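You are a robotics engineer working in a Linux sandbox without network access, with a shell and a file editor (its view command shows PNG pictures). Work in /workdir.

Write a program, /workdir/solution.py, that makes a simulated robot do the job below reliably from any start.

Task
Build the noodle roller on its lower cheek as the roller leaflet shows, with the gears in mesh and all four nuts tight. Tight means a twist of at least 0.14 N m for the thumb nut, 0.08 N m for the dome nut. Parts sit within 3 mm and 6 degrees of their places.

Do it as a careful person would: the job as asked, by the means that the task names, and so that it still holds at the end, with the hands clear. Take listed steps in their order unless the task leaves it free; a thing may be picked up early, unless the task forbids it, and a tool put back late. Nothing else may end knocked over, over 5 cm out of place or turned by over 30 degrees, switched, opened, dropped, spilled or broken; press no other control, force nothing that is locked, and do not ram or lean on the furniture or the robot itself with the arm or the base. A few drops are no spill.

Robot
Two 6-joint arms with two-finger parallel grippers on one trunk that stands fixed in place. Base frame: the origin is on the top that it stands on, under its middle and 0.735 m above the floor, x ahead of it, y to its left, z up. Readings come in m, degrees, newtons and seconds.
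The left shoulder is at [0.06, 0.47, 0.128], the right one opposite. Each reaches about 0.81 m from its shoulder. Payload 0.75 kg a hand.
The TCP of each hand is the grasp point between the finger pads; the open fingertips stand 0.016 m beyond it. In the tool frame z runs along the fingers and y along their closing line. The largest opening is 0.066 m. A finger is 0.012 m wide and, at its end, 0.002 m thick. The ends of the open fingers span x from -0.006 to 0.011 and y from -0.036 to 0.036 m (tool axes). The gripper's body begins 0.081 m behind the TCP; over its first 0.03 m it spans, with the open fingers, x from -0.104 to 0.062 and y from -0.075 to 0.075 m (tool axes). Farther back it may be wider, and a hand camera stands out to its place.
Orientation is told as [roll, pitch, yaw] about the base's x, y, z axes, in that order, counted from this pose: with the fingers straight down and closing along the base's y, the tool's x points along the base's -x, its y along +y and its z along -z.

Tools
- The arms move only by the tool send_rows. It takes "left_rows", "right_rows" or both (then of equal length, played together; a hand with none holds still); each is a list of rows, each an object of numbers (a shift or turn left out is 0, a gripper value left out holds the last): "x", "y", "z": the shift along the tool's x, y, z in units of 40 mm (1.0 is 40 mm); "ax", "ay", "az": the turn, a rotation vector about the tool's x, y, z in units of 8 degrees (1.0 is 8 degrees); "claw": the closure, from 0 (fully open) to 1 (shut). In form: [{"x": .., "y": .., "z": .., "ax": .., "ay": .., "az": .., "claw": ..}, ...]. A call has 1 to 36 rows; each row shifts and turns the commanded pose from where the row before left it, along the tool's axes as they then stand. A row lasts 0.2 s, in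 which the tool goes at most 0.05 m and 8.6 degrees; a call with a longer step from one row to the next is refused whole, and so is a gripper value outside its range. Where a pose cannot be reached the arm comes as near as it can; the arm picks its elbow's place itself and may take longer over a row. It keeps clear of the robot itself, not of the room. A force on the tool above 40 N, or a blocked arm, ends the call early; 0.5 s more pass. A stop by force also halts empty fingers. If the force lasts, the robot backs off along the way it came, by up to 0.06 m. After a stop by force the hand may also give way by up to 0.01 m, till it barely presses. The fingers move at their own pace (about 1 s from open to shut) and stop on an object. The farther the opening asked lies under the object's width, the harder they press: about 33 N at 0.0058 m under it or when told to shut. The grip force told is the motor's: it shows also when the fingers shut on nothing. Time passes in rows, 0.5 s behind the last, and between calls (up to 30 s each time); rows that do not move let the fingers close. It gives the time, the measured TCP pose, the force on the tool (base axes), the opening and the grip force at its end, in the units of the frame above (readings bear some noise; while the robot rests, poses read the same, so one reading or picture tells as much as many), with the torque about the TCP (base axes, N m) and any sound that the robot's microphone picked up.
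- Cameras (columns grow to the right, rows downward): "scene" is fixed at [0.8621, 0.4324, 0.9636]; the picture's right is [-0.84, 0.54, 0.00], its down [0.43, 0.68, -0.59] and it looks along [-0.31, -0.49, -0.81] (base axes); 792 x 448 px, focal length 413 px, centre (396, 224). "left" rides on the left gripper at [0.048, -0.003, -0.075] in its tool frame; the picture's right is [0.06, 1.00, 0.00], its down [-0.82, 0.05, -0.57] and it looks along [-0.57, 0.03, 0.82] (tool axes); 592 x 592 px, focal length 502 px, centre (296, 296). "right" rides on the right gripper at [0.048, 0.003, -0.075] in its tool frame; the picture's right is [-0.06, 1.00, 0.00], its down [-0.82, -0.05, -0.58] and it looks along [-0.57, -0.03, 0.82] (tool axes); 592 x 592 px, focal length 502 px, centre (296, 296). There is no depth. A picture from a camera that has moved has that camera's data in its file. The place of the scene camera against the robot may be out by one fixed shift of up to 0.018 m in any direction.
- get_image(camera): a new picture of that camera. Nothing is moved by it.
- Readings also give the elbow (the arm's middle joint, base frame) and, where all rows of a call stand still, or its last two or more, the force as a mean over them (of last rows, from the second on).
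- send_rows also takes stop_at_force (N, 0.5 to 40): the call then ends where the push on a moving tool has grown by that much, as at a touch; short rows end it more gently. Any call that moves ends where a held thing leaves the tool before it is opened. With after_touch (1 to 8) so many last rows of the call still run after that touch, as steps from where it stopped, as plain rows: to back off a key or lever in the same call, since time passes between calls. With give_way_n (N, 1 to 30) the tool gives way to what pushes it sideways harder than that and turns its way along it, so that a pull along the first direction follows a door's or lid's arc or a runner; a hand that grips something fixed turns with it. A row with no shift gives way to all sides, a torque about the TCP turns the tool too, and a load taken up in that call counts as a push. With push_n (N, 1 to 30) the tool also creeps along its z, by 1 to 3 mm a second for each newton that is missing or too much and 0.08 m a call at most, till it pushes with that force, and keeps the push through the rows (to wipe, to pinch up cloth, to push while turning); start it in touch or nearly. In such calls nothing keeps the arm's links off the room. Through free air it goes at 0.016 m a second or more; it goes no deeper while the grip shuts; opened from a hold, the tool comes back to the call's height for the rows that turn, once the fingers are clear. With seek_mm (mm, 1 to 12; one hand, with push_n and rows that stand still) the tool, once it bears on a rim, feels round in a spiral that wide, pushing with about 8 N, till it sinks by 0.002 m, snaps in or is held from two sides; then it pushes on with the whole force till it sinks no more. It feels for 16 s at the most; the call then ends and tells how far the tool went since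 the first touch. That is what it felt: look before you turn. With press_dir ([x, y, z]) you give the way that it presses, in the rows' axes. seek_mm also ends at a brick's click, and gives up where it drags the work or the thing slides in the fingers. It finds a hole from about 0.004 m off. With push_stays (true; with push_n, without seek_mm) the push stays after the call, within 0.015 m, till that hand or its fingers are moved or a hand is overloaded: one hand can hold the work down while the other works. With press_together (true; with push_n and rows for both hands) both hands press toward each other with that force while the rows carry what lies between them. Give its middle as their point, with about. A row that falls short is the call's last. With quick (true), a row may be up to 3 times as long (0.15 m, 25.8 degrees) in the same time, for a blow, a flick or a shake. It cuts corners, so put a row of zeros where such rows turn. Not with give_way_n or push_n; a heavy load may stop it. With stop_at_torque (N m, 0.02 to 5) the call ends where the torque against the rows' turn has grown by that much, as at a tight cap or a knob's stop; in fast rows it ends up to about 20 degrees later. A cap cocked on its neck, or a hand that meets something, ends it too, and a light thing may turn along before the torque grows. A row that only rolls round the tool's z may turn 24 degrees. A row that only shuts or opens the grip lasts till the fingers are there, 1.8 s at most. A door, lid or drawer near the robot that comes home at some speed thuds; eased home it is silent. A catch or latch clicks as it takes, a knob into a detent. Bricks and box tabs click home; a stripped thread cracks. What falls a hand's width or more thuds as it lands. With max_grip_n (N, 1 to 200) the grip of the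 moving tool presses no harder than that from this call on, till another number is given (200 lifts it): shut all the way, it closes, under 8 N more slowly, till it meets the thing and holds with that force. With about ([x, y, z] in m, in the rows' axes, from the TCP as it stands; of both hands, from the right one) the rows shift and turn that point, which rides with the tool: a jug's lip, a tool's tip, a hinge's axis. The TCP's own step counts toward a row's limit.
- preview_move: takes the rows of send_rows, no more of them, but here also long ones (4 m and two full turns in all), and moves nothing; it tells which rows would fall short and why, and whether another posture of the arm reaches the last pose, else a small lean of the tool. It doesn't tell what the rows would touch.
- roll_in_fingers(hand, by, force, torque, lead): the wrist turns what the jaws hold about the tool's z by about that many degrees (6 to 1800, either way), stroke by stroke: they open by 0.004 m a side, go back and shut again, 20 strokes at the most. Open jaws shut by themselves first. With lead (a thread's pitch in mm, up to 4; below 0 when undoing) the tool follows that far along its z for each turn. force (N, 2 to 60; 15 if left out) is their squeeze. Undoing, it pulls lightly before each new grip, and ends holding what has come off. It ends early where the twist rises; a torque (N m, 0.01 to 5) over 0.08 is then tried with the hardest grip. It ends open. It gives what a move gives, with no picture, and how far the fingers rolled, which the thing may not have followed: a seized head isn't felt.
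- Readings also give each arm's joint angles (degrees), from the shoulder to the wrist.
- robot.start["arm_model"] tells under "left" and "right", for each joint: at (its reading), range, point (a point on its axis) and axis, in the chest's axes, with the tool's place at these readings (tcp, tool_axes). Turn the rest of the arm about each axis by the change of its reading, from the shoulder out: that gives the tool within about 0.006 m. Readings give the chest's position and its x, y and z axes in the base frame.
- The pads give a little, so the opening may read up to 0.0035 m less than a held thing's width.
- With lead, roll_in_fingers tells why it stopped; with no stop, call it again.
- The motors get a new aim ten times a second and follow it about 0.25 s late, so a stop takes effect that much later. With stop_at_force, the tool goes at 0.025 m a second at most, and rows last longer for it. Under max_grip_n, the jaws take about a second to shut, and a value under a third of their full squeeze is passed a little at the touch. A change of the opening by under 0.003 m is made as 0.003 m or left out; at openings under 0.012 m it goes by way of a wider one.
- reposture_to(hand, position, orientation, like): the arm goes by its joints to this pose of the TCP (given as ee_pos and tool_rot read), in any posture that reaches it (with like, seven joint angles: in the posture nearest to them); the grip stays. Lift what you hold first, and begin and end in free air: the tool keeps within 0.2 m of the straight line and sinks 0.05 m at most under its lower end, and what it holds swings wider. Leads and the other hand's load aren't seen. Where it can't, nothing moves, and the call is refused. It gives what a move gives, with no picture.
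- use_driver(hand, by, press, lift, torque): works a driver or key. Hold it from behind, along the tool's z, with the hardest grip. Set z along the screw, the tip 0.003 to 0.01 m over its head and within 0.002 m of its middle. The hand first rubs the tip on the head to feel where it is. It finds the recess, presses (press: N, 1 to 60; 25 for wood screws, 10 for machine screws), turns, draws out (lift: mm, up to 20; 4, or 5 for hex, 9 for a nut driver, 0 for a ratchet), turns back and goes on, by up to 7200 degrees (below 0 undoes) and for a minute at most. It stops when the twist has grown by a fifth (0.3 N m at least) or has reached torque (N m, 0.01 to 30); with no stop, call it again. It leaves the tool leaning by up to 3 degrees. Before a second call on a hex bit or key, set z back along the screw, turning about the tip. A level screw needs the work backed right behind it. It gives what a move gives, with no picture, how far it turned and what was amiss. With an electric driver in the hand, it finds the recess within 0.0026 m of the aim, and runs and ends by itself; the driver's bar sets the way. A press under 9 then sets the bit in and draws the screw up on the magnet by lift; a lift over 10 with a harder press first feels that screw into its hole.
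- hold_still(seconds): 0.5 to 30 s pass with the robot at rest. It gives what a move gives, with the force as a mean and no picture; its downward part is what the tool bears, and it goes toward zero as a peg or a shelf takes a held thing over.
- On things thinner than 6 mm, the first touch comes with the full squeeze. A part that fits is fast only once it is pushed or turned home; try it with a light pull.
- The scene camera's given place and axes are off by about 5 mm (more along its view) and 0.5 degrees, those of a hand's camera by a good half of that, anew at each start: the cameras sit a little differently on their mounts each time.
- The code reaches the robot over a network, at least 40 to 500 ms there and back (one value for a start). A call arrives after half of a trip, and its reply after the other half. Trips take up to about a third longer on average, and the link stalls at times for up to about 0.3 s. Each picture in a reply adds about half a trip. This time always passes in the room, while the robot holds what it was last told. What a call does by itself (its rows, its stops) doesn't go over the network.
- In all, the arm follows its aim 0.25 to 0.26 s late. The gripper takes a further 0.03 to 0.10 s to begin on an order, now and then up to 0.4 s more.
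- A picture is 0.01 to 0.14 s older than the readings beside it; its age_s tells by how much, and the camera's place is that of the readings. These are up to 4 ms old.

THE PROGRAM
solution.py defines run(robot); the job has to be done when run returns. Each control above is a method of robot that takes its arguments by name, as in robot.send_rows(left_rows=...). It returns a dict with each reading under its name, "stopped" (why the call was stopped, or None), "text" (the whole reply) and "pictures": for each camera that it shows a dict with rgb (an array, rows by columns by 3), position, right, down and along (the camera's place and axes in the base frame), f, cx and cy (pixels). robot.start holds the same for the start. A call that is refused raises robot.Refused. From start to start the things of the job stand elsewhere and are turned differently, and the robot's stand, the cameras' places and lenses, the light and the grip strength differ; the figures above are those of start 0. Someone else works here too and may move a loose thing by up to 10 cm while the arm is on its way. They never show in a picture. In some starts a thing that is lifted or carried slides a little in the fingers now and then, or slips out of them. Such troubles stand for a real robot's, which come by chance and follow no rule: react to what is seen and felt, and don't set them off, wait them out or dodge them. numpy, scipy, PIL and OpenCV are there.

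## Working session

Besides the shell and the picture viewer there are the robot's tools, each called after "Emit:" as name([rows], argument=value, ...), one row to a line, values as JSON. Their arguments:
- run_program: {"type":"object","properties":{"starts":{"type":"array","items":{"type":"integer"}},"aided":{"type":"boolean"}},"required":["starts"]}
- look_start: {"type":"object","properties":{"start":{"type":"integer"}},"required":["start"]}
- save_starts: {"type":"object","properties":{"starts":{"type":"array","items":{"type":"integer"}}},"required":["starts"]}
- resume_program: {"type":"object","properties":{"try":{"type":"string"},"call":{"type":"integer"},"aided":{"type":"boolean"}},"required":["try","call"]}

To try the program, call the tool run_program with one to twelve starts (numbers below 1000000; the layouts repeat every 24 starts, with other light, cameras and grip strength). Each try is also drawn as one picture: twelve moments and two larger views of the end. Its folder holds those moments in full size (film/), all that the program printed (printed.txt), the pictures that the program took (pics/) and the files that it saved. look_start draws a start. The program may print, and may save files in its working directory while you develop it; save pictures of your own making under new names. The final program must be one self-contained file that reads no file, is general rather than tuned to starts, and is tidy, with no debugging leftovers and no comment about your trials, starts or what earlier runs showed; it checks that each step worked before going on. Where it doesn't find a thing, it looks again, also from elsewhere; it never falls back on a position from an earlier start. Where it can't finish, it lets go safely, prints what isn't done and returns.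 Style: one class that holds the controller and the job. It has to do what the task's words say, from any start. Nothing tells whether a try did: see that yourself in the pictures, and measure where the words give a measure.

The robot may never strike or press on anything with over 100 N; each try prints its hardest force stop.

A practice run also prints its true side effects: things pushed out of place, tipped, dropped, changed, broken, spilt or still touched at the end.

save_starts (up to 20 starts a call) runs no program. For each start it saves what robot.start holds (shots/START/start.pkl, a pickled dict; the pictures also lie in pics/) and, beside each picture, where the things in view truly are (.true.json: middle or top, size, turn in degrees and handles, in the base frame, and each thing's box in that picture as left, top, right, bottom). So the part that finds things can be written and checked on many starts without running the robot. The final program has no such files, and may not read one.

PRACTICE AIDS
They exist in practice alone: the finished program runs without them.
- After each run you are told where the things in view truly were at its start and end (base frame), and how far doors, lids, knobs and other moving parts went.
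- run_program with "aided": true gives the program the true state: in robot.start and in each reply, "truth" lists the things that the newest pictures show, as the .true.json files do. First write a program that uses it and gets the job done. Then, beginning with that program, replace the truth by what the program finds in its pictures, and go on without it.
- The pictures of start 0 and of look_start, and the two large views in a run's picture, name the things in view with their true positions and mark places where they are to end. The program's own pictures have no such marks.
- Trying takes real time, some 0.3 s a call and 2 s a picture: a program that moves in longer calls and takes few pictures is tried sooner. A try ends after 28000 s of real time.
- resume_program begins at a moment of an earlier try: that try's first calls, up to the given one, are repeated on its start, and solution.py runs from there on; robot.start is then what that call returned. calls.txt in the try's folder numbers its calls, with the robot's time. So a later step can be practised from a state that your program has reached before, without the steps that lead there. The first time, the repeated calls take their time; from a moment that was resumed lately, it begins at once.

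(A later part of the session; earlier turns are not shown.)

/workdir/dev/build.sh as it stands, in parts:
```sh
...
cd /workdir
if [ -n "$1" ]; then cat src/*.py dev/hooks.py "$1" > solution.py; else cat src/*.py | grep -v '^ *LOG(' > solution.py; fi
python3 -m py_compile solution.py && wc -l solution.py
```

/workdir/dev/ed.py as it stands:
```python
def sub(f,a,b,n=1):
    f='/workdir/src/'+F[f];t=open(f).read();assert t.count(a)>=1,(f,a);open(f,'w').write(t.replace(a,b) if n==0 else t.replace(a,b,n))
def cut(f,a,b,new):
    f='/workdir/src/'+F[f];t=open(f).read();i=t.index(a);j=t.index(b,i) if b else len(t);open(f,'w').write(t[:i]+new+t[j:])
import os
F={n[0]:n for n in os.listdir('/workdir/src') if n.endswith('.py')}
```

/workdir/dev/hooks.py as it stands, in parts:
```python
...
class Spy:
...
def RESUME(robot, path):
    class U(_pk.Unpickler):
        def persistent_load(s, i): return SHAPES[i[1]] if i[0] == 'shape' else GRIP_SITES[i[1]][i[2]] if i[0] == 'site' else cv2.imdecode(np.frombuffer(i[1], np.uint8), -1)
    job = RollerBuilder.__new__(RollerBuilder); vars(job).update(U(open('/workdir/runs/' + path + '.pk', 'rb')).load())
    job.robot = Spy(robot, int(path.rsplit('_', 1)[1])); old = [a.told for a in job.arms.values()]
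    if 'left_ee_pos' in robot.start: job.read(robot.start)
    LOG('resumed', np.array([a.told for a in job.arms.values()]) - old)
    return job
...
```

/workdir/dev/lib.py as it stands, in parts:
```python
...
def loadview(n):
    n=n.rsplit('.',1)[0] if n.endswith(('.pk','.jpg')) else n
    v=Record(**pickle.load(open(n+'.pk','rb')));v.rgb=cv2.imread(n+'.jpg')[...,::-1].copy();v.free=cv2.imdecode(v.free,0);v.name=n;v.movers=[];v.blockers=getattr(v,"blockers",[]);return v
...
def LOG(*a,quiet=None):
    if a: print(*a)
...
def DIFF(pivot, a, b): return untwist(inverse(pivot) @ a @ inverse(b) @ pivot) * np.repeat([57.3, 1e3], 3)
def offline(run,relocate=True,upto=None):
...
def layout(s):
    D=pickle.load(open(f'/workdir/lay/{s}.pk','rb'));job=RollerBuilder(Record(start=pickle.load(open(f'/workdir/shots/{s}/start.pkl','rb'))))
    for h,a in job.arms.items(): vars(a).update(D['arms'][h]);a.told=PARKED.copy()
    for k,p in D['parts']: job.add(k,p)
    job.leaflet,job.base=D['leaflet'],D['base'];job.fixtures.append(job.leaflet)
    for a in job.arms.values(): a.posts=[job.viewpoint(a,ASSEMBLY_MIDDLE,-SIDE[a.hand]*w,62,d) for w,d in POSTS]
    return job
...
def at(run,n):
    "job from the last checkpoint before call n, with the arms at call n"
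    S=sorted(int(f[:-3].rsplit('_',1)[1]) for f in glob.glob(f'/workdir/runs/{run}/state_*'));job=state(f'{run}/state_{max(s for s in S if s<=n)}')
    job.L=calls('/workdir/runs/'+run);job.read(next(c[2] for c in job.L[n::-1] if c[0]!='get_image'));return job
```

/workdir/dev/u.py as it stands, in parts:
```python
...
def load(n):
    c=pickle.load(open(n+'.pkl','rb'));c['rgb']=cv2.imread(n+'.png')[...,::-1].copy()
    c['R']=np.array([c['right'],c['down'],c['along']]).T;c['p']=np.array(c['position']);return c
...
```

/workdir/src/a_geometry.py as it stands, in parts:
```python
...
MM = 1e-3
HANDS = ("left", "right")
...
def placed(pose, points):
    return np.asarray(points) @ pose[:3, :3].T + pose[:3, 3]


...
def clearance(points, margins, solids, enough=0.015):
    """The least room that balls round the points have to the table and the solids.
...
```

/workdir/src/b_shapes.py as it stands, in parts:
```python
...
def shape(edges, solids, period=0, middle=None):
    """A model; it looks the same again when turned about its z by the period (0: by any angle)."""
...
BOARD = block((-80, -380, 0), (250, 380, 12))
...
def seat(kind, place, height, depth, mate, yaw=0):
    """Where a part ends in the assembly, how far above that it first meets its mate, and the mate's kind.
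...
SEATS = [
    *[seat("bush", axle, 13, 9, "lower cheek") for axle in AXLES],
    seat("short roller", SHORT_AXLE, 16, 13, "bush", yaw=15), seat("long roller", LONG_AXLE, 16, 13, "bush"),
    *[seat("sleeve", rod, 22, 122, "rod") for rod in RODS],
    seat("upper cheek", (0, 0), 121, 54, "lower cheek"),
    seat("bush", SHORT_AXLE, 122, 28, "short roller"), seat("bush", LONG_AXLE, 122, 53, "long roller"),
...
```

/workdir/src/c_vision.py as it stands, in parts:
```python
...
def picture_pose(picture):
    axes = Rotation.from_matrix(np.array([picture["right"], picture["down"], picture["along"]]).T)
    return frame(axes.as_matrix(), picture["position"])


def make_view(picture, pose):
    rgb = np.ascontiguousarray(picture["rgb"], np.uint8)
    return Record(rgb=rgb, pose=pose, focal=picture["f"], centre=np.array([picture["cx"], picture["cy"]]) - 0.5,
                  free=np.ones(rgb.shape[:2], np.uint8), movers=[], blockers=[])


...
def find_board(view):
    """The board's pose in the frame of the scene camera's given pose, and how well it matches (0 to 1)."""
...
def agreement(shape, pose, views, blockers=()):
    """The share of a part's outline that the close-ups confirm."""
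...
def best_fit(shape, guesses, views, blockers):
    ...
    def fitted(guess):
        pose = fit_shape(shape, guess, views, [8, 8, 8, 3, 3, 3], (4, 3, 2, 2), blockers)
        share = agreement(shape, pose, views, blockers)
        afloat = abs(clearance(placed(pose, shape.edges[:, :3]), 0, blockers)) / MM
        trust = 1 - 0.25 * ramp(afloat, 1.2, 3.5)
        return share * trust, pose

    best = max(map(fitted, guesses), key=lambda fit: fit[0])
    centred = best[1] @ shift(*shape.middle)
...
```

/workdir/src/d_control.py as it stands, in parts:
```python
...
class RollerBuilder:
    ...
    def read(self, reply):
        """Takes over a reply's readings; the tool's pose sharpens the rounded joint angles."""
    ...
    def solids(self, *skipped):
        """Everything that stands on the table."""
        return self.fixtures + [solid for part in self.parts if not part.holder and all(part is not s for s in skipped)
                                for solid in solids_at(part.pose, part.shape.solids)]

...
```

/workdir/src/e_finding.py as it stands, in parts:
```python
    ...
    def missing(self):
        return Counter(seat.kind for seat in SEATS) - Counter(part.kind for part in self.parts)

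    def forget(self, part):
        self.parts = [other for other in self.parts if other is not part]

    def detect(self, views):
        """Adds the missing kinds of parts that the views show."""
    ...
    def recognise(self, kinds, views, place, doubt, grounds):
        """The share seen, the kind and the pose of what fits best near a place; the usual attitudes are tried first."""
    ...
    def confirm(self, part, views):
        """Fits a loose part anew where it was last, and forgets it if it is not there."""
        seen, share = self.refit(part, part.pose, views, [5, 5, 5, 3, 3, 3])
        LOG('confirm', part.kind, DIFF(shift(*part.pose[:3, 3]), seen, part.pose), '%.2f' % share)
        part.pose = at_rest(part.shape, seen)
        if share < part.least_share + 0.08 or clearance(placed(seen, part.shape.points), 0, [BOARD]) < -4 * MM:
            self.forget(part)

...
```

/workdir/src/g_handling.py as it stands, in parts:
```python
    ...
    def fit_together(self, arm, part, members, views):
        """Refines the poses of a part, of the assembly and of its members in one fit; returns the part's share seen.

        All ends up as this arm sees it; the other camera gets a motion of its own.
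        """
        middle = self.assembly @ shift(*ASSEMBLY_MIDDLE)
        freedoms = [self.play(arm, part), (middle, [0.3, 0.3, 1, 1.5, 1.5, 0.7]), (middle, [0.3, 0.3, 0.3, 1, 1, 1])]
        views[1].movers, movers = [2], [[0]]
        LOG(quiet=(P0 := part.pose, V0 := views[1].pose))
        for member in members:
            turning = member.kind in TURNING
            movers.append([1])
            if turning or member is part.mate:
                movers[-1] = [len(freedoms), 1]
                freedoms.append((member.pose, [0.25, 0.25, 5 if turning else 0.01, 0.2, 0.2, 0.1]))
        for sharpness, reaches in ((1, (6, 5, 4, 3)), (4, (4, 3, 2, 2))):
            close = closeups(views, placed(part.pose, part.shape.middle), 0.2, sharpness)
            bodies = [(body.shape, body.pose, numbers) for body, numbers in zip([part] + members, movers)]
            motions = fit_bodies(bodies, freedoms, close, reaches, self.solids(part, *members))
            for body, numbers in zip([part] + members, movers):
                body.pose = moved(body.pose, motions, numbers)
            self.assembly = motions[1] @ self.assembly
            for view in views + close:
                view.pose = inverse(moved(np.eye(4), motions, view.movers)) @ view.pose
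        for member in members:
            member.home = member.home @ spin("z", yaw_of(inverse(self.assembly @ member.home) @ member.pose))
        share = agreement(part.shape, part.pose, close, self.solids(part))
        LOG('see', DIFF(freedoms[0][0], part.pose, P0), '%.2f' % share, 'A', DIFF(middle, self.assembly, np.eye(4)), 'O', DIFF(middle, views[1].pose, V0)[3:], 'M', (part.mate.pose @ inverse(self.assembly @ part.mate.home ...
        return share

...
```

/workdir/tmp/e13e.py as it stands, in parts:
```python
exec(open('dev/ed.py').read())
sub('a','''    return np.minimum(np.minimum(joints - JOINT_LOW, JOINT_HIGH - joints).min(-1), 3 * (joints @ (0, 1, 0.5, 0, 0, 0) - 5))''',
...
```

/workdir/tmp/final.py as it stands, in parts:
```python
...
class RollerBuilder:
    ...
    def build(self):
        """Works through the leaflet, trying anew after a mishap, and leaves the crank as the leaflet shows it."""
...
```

```bash
cd /workdir && export OMP_NUM_THREADS=1 && cat > tmp/e13f.py <<'E'
exec(open('dev/ed.py').read())
sub('g','''        share = agreement(part.shape, part.pose, close, self.solids(part))
        LOG('see', DIFF(freedoms[0][0], part.pose, P0), '%.2f' % share,''','''        LOG('see', DIFF(freedoms[0][0], part.pose, P0), '%.2f' % agreement(part.shape, part.pose, close, self.solids(part)),''')
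sub('g','''        return share

    def check_bush''','''        return agreement(part.shape, part.pose, close, self.solids(part))

    def check_bush''')
E
python3 tmp/e13f.py; cat dev/rep.py; sed -n '/^def at(/,/^def /p' dev/lib.py; grep -n -A22 '^def agreement' src/c_vision.py | head -40
```

```text
# helpers to replay logged inspections
exec(open('/workdir/dev/lib.py').read())
import re
def moment(job,run,n,two=True):
    "job with the parts as they were when picture n was taken; returns views"
    V=[loadview(f'/workdir/runs/{run}/v/{k:04d}') for k in ((n-1,n) if two else (n,))];job.parts=[]
    for v in V:
        a=job.arms[v.arm.hand];a.told,a.width=v.told,v.arm.width;v.arm=a;a.held=None
    arm=V[0].arm
    for d in V[0].parts:
        p=Record(**d);p.shape=SHAPES[p.kind];p.holder=arm if d['held'] else None;job.parts.append(p)
        if p.holder:
            arm.held=p;p.pose=job.tool(arm)@p.grip
        if 'grip' in d: p.site=min(GRIP_SITES[p.kind],key=lambda s:norm(placed(p.grip,s.centre)-FINGERTIP))
    c=job.parts[0];job.assembly=c.pose@inverse(c.home)
    return arm,V
def lines(run,pat): return [(int(l[1:].split()[0]),l.split('] ',1)[1].strip()) for l in open(f'/workdir/runs/{run}/log.txt') if re.match(r'\[\d+ \d+s\] '+pat,l)]
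def in_work(job,arm,kind):
    C=[p for p in job.parts if p.kind==kind and hasattr(p,'grip')];T=job.tool(arm)
    p=min([p for p in C if p.home is None] or C,key=lambda p:norm((p.pose-T)[:3,3]))
    p.seat=min((s for s in SEATS if s.kind==kind),key=lambda s:norm((s.pose-p.pose)[:3,3]*(1,1,.3)))
    p.mate=min(job.fitted(p.seat.mate), key=lambda mate: norm((mate.home - p.seat.pose)[:3, 3]));return p
def at(run,n):
    "job from the last checkpoint before call n, with the arms at call n"
    S=sorted(int(f[:-3].rsplit('_',1)[1]) for f in glob.glob(f'/workdir/runs/{run}/state_*'));job=state(f'{run}/state_{max(s for s in S if s<=n)}')
    job.L=calls('/workdir/runs/'+run);job.read(next(c[2] for c in job.L[n::-1] if c[0]!='get_image'));return job
328:def agreement(shape, pose, views, blockers=()):
329-    """The share of a part's outline that the close-ups confirm."""
330-    solids, confirmed, total = solids_at(pose, shape.solids) + list(blockers), 0.0, 15.0
331-    for view in views:
332-        outline = outline_in(view, shape.edges, pose, solids)
333-        offsets, strength = snap(view.light, outline, 3)
334-        confirmed += outline.lengths @ (np.exp(-(offsets / 1.2) ** 2) * np.clip(strength / 0.15 - 0.1, 0, 1))
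335-        total += outline.lengths.sum()
336-    return confirmed / total
337-
338-
339-def true_phase(pose, views, blockers):
340-    """A gear's pose, turned by a tooth if its square hole clearly shows so."""
341-    close, poses = closeups(views, pose[:3, 3], 0.023, 4), pose @ spin("z", (0, -30, 30))
342-    return poses[np.argmax(np.add([agreement(GEAR_HOLE, pose, close, blockers) for pose in poses], (0.15, 0, 0)))]
343-
344-
345-# ---------------------------------------------------------------- finding loose parts
346-
347-def ramp(values, low, high):
348-    return np.clip((values - low) / (high - low), 0, 1)
349-
350-
```

```bash
cd /workdir && export OMP_NUM_THREADS=1 && cat > dev/replay.py <<'E'
# replay.py RUN from_state upto : runs the present code on logged replies and pictures (synchronised at the pictures)
exec(open('/workdir/dev/lib.py').read())
run,n0,upto=sys.argv[1],int(sys.argv[2]),int(sys.argv[3])
job=at(run,n0);L=job.L;pos=[n0]
class End(BaseException): pass
def LOG(*a,quiet=None):
    if a and a[0] in os.environ.get('L','TROUBLE,seated').split(','): print(pos[0],*a,flush=True)
def last(): return next(c[2] for c in L[pos[0]::-1] if c[0]!='get_image')
def isjaw(k): return all('x' not in r for h in HANDS for r in k.get(h+'_rows',[]))
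def move(**k):
    if pos[0]>=upto: raise End
    if isjaw(k):
        n=pos[0]+1
        while L[n][0]!='get_image' and not isjaw(L[n][1]): n+=1
        if L[n][0]!='get_image': pos[0]=n
    elif L[pos[0]+1][0]!='get_image' and not isjaw(L[pos[0]+1][1]): pos[0]+=1
    return last()
def snap(arm):
    while L[pos[0]+1][0]!='get_image': pos[0]+=1
    pos[0]+=1;job.read(last());v=loadview(f'/workdir/runs/{run}/v/{pos[0]:04d}');v.arm=job.arms[v.arm.hand];return v
job.robot=Record(send_rows=move,reposture_to=lambda **k:last());job.snapshot=snap
t=time.time()
try: job.build();print('built')
except End: print('end')
print(pos,time.time()-t)
E
cat > tmp/det.py <<'E'
exec(open('/workdir/dev/lib.py').read())
run=sys.argv[1];job=offline('/workdir/runs/'+run,False,28);job.detect(job.views);print(job.missing())
p=job.parts[1];job.forget(p);print(job.recognise(['upper cheek'],job.views,placed(p.pose,p.shape.middle),.01,np.array([.012]))[0])
S=pickle.load(open('/workdir/shots/3/start.pkl','rb'))['pictures']['scene'];print(find_board(make_view(S,picture_pose(S)))[1])
E
(timeout 550 python3 dev/replay.py 026_start81 91 440 > tmp/o1.txt 2>&1 & (timeout 250 python3 tmp/det.py 026_start83; L=TROUBLE,height,"on mate",confirm,stroke timeout 280 python3 dev/replay.py 026_start87 924 975) > tmp/o2.txt 2>&1; wait); head -30 tmp/o1.txt | cut -c1-200; grep seated runs/026_start81/log.txt | head -11; head -60 tmp/o2.txt | cut -c1-200
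```

```text
96 TROUBLE Error Traceback (most recent call last):
  File "/workdir/tmp/all.py", line 2501, in build
    self.advance(self.first_of(seats))
    ~~~~~~~~~~~~^^^^^^^^^^^^^^^^^^^^^^
  File "/workdir/tmp/all.py", line 2481, in advance
    self.pick(plan)
    ~~~~~~~~~^^^^^^
  File "/workdir/tmp/all.py", line 1912, in pick
    seen, share = self.refit(part, part.pose, [self.snapshot(arm)], [0.01, 0.01, yaw, 2, 2, 0.1])
                  ~~~~~~~~~~^^^^^^^^^^^^^^^^^^^^^^^^^^^^^^^^^^^^^^^^^^^^^^^^^^^^^^^^^^^^^^^^^^^^^
  File "/workdir/tmp/all.py", line 1883, in refit
    pose, share = track(part.shape, pose, views, pivot, spread, self.solids(part), part.least_share + 0.25)
                  ~~~~~^^^^^^^^^^^^^^^^^^^^^^^^^^^^^^^^^^^^^^^^^^^^^^^^^^^^^^^^^^^^^^^^^^^^^^^^^^^^^^^^^^^^
  File "/workdir/tmp/all.py", line 975, in track
    fits, spread = [fitted(pose, (6, 5, 4, 3))], np.array(spread)
                    ~~~~~~^^^^^^^^^^^^^^^^^^^^
  File "/workdir/tmp/all.py", line 972, in fitted
    guess = fit_shape(shape, guess, close, spread, reaches, blockers, pivot)
  File "/workdir/tmp/all.py", line 834, in fit_shape
    return fit_bodies([(shape, pose, [0])], [(pivot, spread)], views, reaches, blockers)[0] @ pose
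           ~~~~~~~~~~^^^^^^^^^^^^^^^^^^^^^^^^^^^^^^^^^^^^^^^^^^^^^^^^^^^^^^^^^^^^^^^^^^^
  File "/workdir/tmp/all.py", line 822, in fit_bodies
    return fit_motions(freedoms, measure, reaches)[0]
           ~~~~~~~~~~~^^^^^^^^^^^^^^^^^^^^^^^^^^^^
  File "/workdir/tmp/all.py", line 620, in fit_motions
    for view, outline, offset, weight, movers in measure(motions, reach):
                                                 ~~~~~~~^^^^^^^^^^^^^^^^
  File "/workdir/tmp/all.py", line 818, in measure
    offsets, strength = snap(view.light, outline, reach)
                        ~~~~^^^^^^^^^^^^^^^^^^^^^^^^^^^^
[123 219s] seated bush [-0.34 -0.18 -0.01] yaw -0.6
[148 280s] seated bush [-0.23 -0.31 -0.01] yaw 0.2
[176 332s] seated short roller [-0.42 -0.35 -0.32] yaw 1.6
[199 381s] seated long roller [-0.66 -0.35 -0.17] yaw -0.2
[231 434s] seated sleeve [ 0.1  -0.2  -0.24] yaw -0.0
[262 490s] seated sleeve [ 0.58 -0.05  0.49] yaw 0.1
[295 543s] seated sleeve [ 0.43 -0.32  0.26] yaw -0.2
[327 593s] seated upper cheek [ 0.6  -0.77  0.39] yaw 0.1
[355 633s] seated bush [0.47 0.12 0.05] yaw -0.3
[385 683s] seated bush [0.13 0.08 0.03] yaw 0.3
[416 739s] seated thumb nut [-0.5   0.38  7.82] yaw 0.0
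detect gear 0.81 [218. 308.  21.]
detect gear 0.85 [  6.  384.   18.6]
detect thumb nut 0.76 [ 90. 140.  21.]
detect thumb nut 0.66 [-62. 360.  21.]
detect thumb nut 0.7 [-90. 292.  15.]
detect dome nut 0.79 [158. 144.  21.]
detect bush 0.85 [  94. -360.   21.]
detect bush 0.84 [ -50. -360.   21.]
detect bush 0.83 [ 194. -168.   21.]
detect bush 0.83 [-26. 132.  21.]
detect crank 0.71 [278. 260.   9.]
Counter()
detect upper cheek 0.95 [ 47. 265.  31.]
0.9483281199427036
0.86973345
end
[976] 7.490522146224976
```

```bash
cd /workdir && export OMP_NUM_THREADS=1 && sed -n 31,40p tmp/o1.txt | cut -c1-200; grep -E '^[0-9]+ ' tmp/o1.txt | cut -c1-100 | head -20; tail -3 tmp/o1.txt | cut -c1-200; cat tmp/o2.txt | tail -5;  sed -n '/^def state(/,/^def /p' dev/lib.py; grep -n -A22 '^def closeups' src/c_vision.py; grep -n -A12 '^def snap(' src/c_vision.py
```

```text
TypeError: snap() takes 1 positional argument but 3 were given

111 TROUBLE Error Traceback (most recent call last):
  File "/workdir/tmp/all.py", line 2494, in build
    self.recover()
    ~~~~~~~~~~~~^^
  File "/workdir/tmp/all.py", line 2440, in recover
    self.refind(part)
    ~~~~~~~~~~~^^^^^^
  File "/workdir/tmp/all.py", line 1613, in refind
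96 TROUBLE Error Traceback (most recent call last):
111 TROUBLE Error Traceback (most recent call last):
127 TROUBLE Error Traceback (most recent call last):
139 TROUBLE Error Traceback (most recent call last):
153 TROUBLE Error Traceback (most recent call last):
165 TROUBLE Error Traceback (most recent call last):
    offsets, strength = snap(view.light, outline, reach)
                        ~~~~^^^^^^^^^^^^^^^^^^^^^^^^^^^^
TypeError: snap() takes 1 positional argument but 3 were given
detect upper cheek 0.95 [ 47. 265.  31.]
0.9483281199427036
0.86973345
end
[976] 7.490522146224976
def state(path):
    class U(pickle.Unpickler):
        def persistent_load(s, i): return SHAPES[i[1]] if i[0] == 'shape' else GRIP_SITES[i[1]][i[2]] if i[0] == 'site' else cv2.imdecode(np.frombuffer(i[1], np.uint8), -1)
    if 'state' not in path: path=max(glob.glob(f'/workdir/runs/{path}/state_*.pk'),key=lambda f:int(f[:-3].rsplit('_',1)[1]))[14:-3]
    job = RollerBuilder.__new__(RollerBuilder); vars(job).update(U(open('/workdir/runs/' + path + '.pk', 'rb')).load());job.in_work=[];return job
def layout(s):
265:def closeups(views, point, radius, sharpness):
266-    """Cut-outs round a point, at no more than so many pixels to the millimetre, the nearest first."""
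267-    found = []
268-    for view in sorted(views, key=lambda view: norm(point - view.pose[:3, 3])):
269-        depth = placed(inverse(view.pose), point)[2]
270-        if depth < 0.03:
271-            continue
272-        middle, half = project(view, point), 1.2 * radius * view.focal / depth + 8
273-        (left, top), (right, bottom) = np.clip([middle - half, middle + half], 0, view.free.shape[::-1]).astype(int)
274-        free = view.free[top:bottom, left:right]
275-        if min(free.shape) < 16 or free.sum() < 0.15 * min(4 * half ** 2, view.free.size):
276-            continue
277-        zoom = min(1.0, sharpness * depth / MM / view.focal)
278-        rgb, free = (cv2.resize(image, None, fx=zoom, fy=zoom, interpolation=cv2.INTER_AREA)
279-                     for image in (view.rgb[top:bottom, left:right], free))
280-        found.append(Record(rgb=rgb, free=free, pose=view.pose, focal=view.focal * zoom,
281-                            centre=(view.centre - (left, top) + 0.5) * zoom - 0.5,
282-                            movers=view.movers, blockers=view.blockers))
283-        found[-1].light = light(found[-1])
284-    return found
285-
286-
287-def varied(views, point, count):
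84:def snap(image, outline, reach, ridge=False):
85-    """For each sample, how far along its normal the nearest strong edge (or ridge) lies, and its strength."""
86-    steps = np.arange(-reach - 1, reach + 1.1, 0.5)
87-    profile = sample(image, outline.pixels[:, None] + outline.normals[:, None] * steps[:, None], cv2.INTER_CUBIC)
88-    response = profile[:, 1:-1] if ridge else profile[:, :-2] - profile[:, 2:]
89-    if response.ndim == 3:
90-        response = norm(response / (profile.mean(1, keepdims=True) + 0.012))
91-    before, here, after = response[:, :-2], response[:, 1:-1], response[:, 2:]
92-    peaks = np.maximum(here, 0) * ((here >= before) & (here > after))
93-    best = (np.sqrt(peaks) * np.exp(-(steps[2:-2] / reach) ** 2)).argmax(1)
94-    rows = np.arange(len(best))
95-    before, here, after = before[rows, best], here[rows, best], after[rows, best]
96-    fine = 0.25 * (before - after) / np.minimum(before - 2 * here + after, -1e-6)
```

```bash
cd /workdir && export OMP_NUM_THREADS=1 && sed -i 's/def snap(arm)/def _shot(arm)/; s/job.snapshot=snap/job.snapshot=_shot/; s/^def move(\*\*k)/def _move(**k)/; s/send_rows=move/send_rows=_move/' dev/replay.py
(timeout 550 python3 dev/replay.py 026_start81 91 440 > tmp/o1.txt 2>&1 & (L="TROUBLE,height,on mate,confirm,stroke,screw, start,detect" timeout 480 python3 dev/replay.py 026_start87 924 975) > tmp/o2.txt 2>&1; wait); head -30 tmp/o1.txt | cut -c1-200; head -40 tmp/o2.txt | cut -c1-200
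```

```text
123 seated bush [-0.36 -0.16  0.03] yaw -0.6
148 seated bush [-0.23 -0.32 -0.  ] yaw 0.2
176 seated short roller [-0.45 -0.27 -0.29] yaw 1.8
199 seated long roller [-0.65 -0.33 -0.18] yaw -0.3
231 seated sleeve [ 0.06 -0.07 -0.33] yaw -0.0
262 seated sleeve [ 0.57 -0.05  0.48] yaw 0.0
295 seated sleeve [ 0.43 -0.32  0.24] yaw -0.2
327 seated upper cheek [ 0.61 -0.76  0.39] yaw 0.1
355 seated bush [0.44 0.12 0.06] yaw -0.2
385 seated bush [0.12 0.08 0.02] yaw 0.3
416 seated thumb nut [-0.46  0.41  7.83] yaw 0.0
end
[440] 82.52476286888123
end
[976] 6.967149257659912
```

```bash
cd /workdir && export OMP_NUM_THREADS=1 && python3 - <<'E'
t=open('dev/lib.py').read()
t=t.replace(".load());job.in_work=[];return job",""".load());job.in_work=[]
    for p in job.parts: p.seat=p.seat and next(s for s in SEATS if s.kind==p.kind and np.allclose(s.pose,p.seat.pose))
    return job""")
open('dev/lib.py','w').write(t)
t=open('dev/hooks.py').read()
t=t.replace("    job.robot = Spy(robot, int(","    for p in job.parts: p.seat = p.seat and next(s for s in SEATS if s.kind == p.kind and np.allclose(s.pose, p.seat.pose))\n    job.robot = Spy(robot, int(")
open('dev/hooks.py','w').write(t)
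E
export L="TROUBLE,height,on mate,confirm,stroke,screw, start,detect,seated,mesh"; (timeout 550 python3 dev/replay.py 026_start81 $(grep 'CHECK gear' runs/026_start81/log.txt | head -1 | sed -E 's/\[([0-9]+) .*/\1/') 850 > tmp/o1.txt 2>&1 & timeout 480 python3 dev/replay.py 026_start87 924 990 > tmp/o2.txt 2>&1; wait); head -24 tmp/o1.txt | cut -c1-200; head -30 tmp/o2.txt | cut -c1-200
```

```text
781 seated gear [-0.23 -0.36 -0.17] yaw 0.6
800 mesh 104.91076802456327 -3.5988263432248613
808 seated gear [ 0.17 -0.26 -0.04] yaw 0.0
833 seated crank [ 0.64 -0.19  0.35] yaw 1.8
end
[850] 13.587550163269043
924 screw right 10 c30
928 height [ 0.45 -0.11  5.26] was 5.7
939 height [ 0.45 -0.11  5.85] was 5.3
953 stroke -47 47 bite 13.0 q3 35 rise 1.0
953 stroke -18 24 bite 13.0 q3 35 rise 0.0
953  start T-107 w29.0 0.0 [ 0. -0.  0.]
953 stroke -18 24 bite 13.0 q3 35 rise 0.0
953  start T-107 w29.0 0.0 [ 0. -0.  0.]
953 stroke -47 47 bite 10.0 q3 35 rise 1.0
953 TROUBLE the dome nut has left the assembly
962 on mate dome nut [ -1.29   5.47 -22.43] 0.44
977 confirm dome nut [ -0.4    2.61 -17.47  -4.53 -18.41 -18.59] 0.57
977 detect dome nut 0.36 [-82.   24.   19.8]
977 detect dome nut 0.48 [-138.   36.    9.]
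977 detect None 0.0 [ 0.26 14.76 22.  ]
977 detect None 0.0 [ 0.26 14.76 32.  ]
994 detect dome nut 0.58 [  0.26  14.76 141.  ]
end
[994] 29.080601930618286
```

```bash
cd /workdir && export OMP_NUM_THREADS=1 && cat > tmp/e13g.py <<'E'
exec(open('dev/ed.py').read())
sub('e','''        if share < part.least_share + 0.08 or clearance(placed(seen, part.shape.points), 0, [BOARD]) < -4 * MM:
''','''        sunk = clearance(placed(seen, part.shape.points), 0, [BOARD]) < -4 * MM
        inside = clearance(placed(seen, [part.shape.middle]), 0, self.solids(part)) < -MM
        if share < part.least_share + 0.08 or sunk or inside:
''')
E
python3 tmp/e13g.py; cat > tmp/chk.py <<'E'
exec(open('/workdir/dev/lib.py').read())
for s in range(24):
    job=layout(s);print(s,min((round(clearance(placed(p.pose,[p.shape.middle]),0,job.solids(p))*1e3,1),p.kind) for p in job.parts if p.home is None),end=' ')
E
timeout 200 python3 tmp/chk.py | sed 's/np.float64//g' | cut -c1-900; echo; export L="TROUBLE,on mate,confirm"; (timeout 480 python3 dev/replay.py 026_start87 924 990 > tmp/o2.txt 2>&1 & L=TROUBLE timeout 550 python3 tmp/smoke.py 20 12 > tmp/o1.txt 2>&1; wait); head tmp/o1.txt tmp/o2.txt | cut -c1-200
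```

```text
0 ((5.0), 'gear') 1 ((5.0), 'gear') 2 ((5.0), 'gear') 3 ((5.0), 'gear') 4 ((5.0), 'gear') 5 ((5.0), 'gear') 6 ((5.0), 'gear') 7 ((4.9), 'gear') 8 ((5.0), 'gear') 9 ((5.0), 'gear') 10 ((6.2), 'gear') 11 ((5.0), 'gear') 12 ((5.0), 'gear') 13 ((5.0), 'gear') 14 ((5.0), 'gear') 15 ((5.0), 'gear') 16 ((5.0), 'gear') 17 ((5.0), 'gear') 18 ((5.0), 'gear') 19 ((5.0), 'gear') 20 ((5.0), 'gear') 21 ((5.0), 'gear') 22 ((5.0), 'gear') 23 ((1.0), 'crank') 

==> tmp/o1.txt <==
20 [True, True] calls 547 sim 1254s cpu 105s
12 [True, True] calls 678 sim 1597s cpu 225s

==> tmp/o2.txt <==
953 TROUBLE the dome nut has left the assembly
962 on mate dome nut [ -1.29   5.47 -22.43] 0.44
977 confirm dome nut [ -0.4    2.61 -17.47  -4.53 -18.41 -18.59] 0.57
end
[994] 32.250211238861084
```

```bash
cd /workdir && ls && wc -l src/*.py
```

```text
__pycache__
dev
exp
lay
pics
runs
shots
solution.py
src
src_023
src_024
src_025
src_026
src_ctx10
src_ctx11
src_ctx12
src_ctx3
src_ctx4
src_ctx5
src_ctx6
src_ctx7
src_ctx8
src_ctx9
start0
tmp
run 022: first batch with new nut code (CAP minutes in exp/full.py)
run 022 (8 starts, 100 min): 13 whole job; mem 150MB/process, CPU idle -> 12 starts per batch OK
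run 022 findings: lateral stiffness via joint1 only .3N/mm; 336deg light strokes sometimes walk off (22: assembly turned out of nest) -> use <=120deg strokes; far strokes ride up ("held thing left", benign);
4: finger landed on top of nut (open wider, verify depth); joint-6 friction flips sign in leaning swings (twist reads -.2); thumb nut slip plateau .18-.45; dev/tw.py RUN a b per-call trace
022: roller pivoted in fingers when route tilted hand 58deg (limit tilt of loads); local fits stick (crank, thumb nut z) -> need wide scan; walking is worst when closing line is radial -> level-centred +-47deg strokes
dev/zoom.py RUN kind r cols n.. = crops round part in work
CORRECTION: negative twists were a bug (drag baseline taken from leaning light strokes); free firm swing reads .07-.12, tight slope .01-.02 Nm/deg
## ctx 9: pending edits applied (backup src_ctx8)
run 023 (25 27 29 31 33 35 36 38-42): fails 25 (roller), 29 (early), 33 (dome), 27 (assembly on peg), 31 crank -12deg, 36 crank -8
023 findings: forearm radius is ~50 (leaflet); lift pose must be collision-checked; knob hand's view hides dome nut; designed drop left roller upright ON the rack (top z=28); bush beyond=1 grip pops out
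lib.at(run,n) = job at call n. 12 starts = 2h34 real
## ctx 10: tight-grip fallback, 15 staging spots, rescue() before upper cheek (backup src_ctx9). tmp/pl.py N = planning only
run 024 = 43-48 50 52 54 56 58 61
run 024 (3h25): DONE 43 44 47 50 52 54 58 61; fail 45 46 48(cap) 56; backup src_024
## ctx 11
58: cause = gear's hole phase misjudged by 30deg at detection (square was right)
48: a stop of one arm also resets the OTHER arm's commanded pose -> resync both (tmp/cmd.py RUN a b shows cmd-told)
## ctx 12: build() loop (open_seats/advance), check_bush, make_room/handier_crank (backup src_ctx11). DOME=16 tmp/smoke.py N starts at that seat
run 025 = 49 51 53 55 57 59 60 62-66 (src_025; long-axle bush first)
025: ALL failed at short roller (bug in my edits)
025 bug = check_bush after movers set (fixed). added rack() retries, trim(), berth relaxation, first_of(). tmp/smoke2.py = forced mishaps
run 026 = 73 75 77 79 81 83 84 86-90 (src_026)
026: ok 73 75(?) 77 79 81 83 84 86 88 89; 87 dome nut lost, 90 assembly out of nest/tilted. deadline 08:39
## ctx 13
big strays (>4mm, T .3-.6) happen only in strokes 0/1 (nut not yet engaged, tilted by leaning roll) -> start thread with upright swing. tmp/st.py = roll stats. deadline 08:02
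   286 src/a_geometry.py
   223 src/b_shapes.py
   608 src/c_vision.py
   430 src/d_control.py
   100 src/e_finding.py
   232 src/f_planning.py
   330 src/g_handling.py
   212 src/h_nuts.py
   113 src/i_job.py
  2534 total
```

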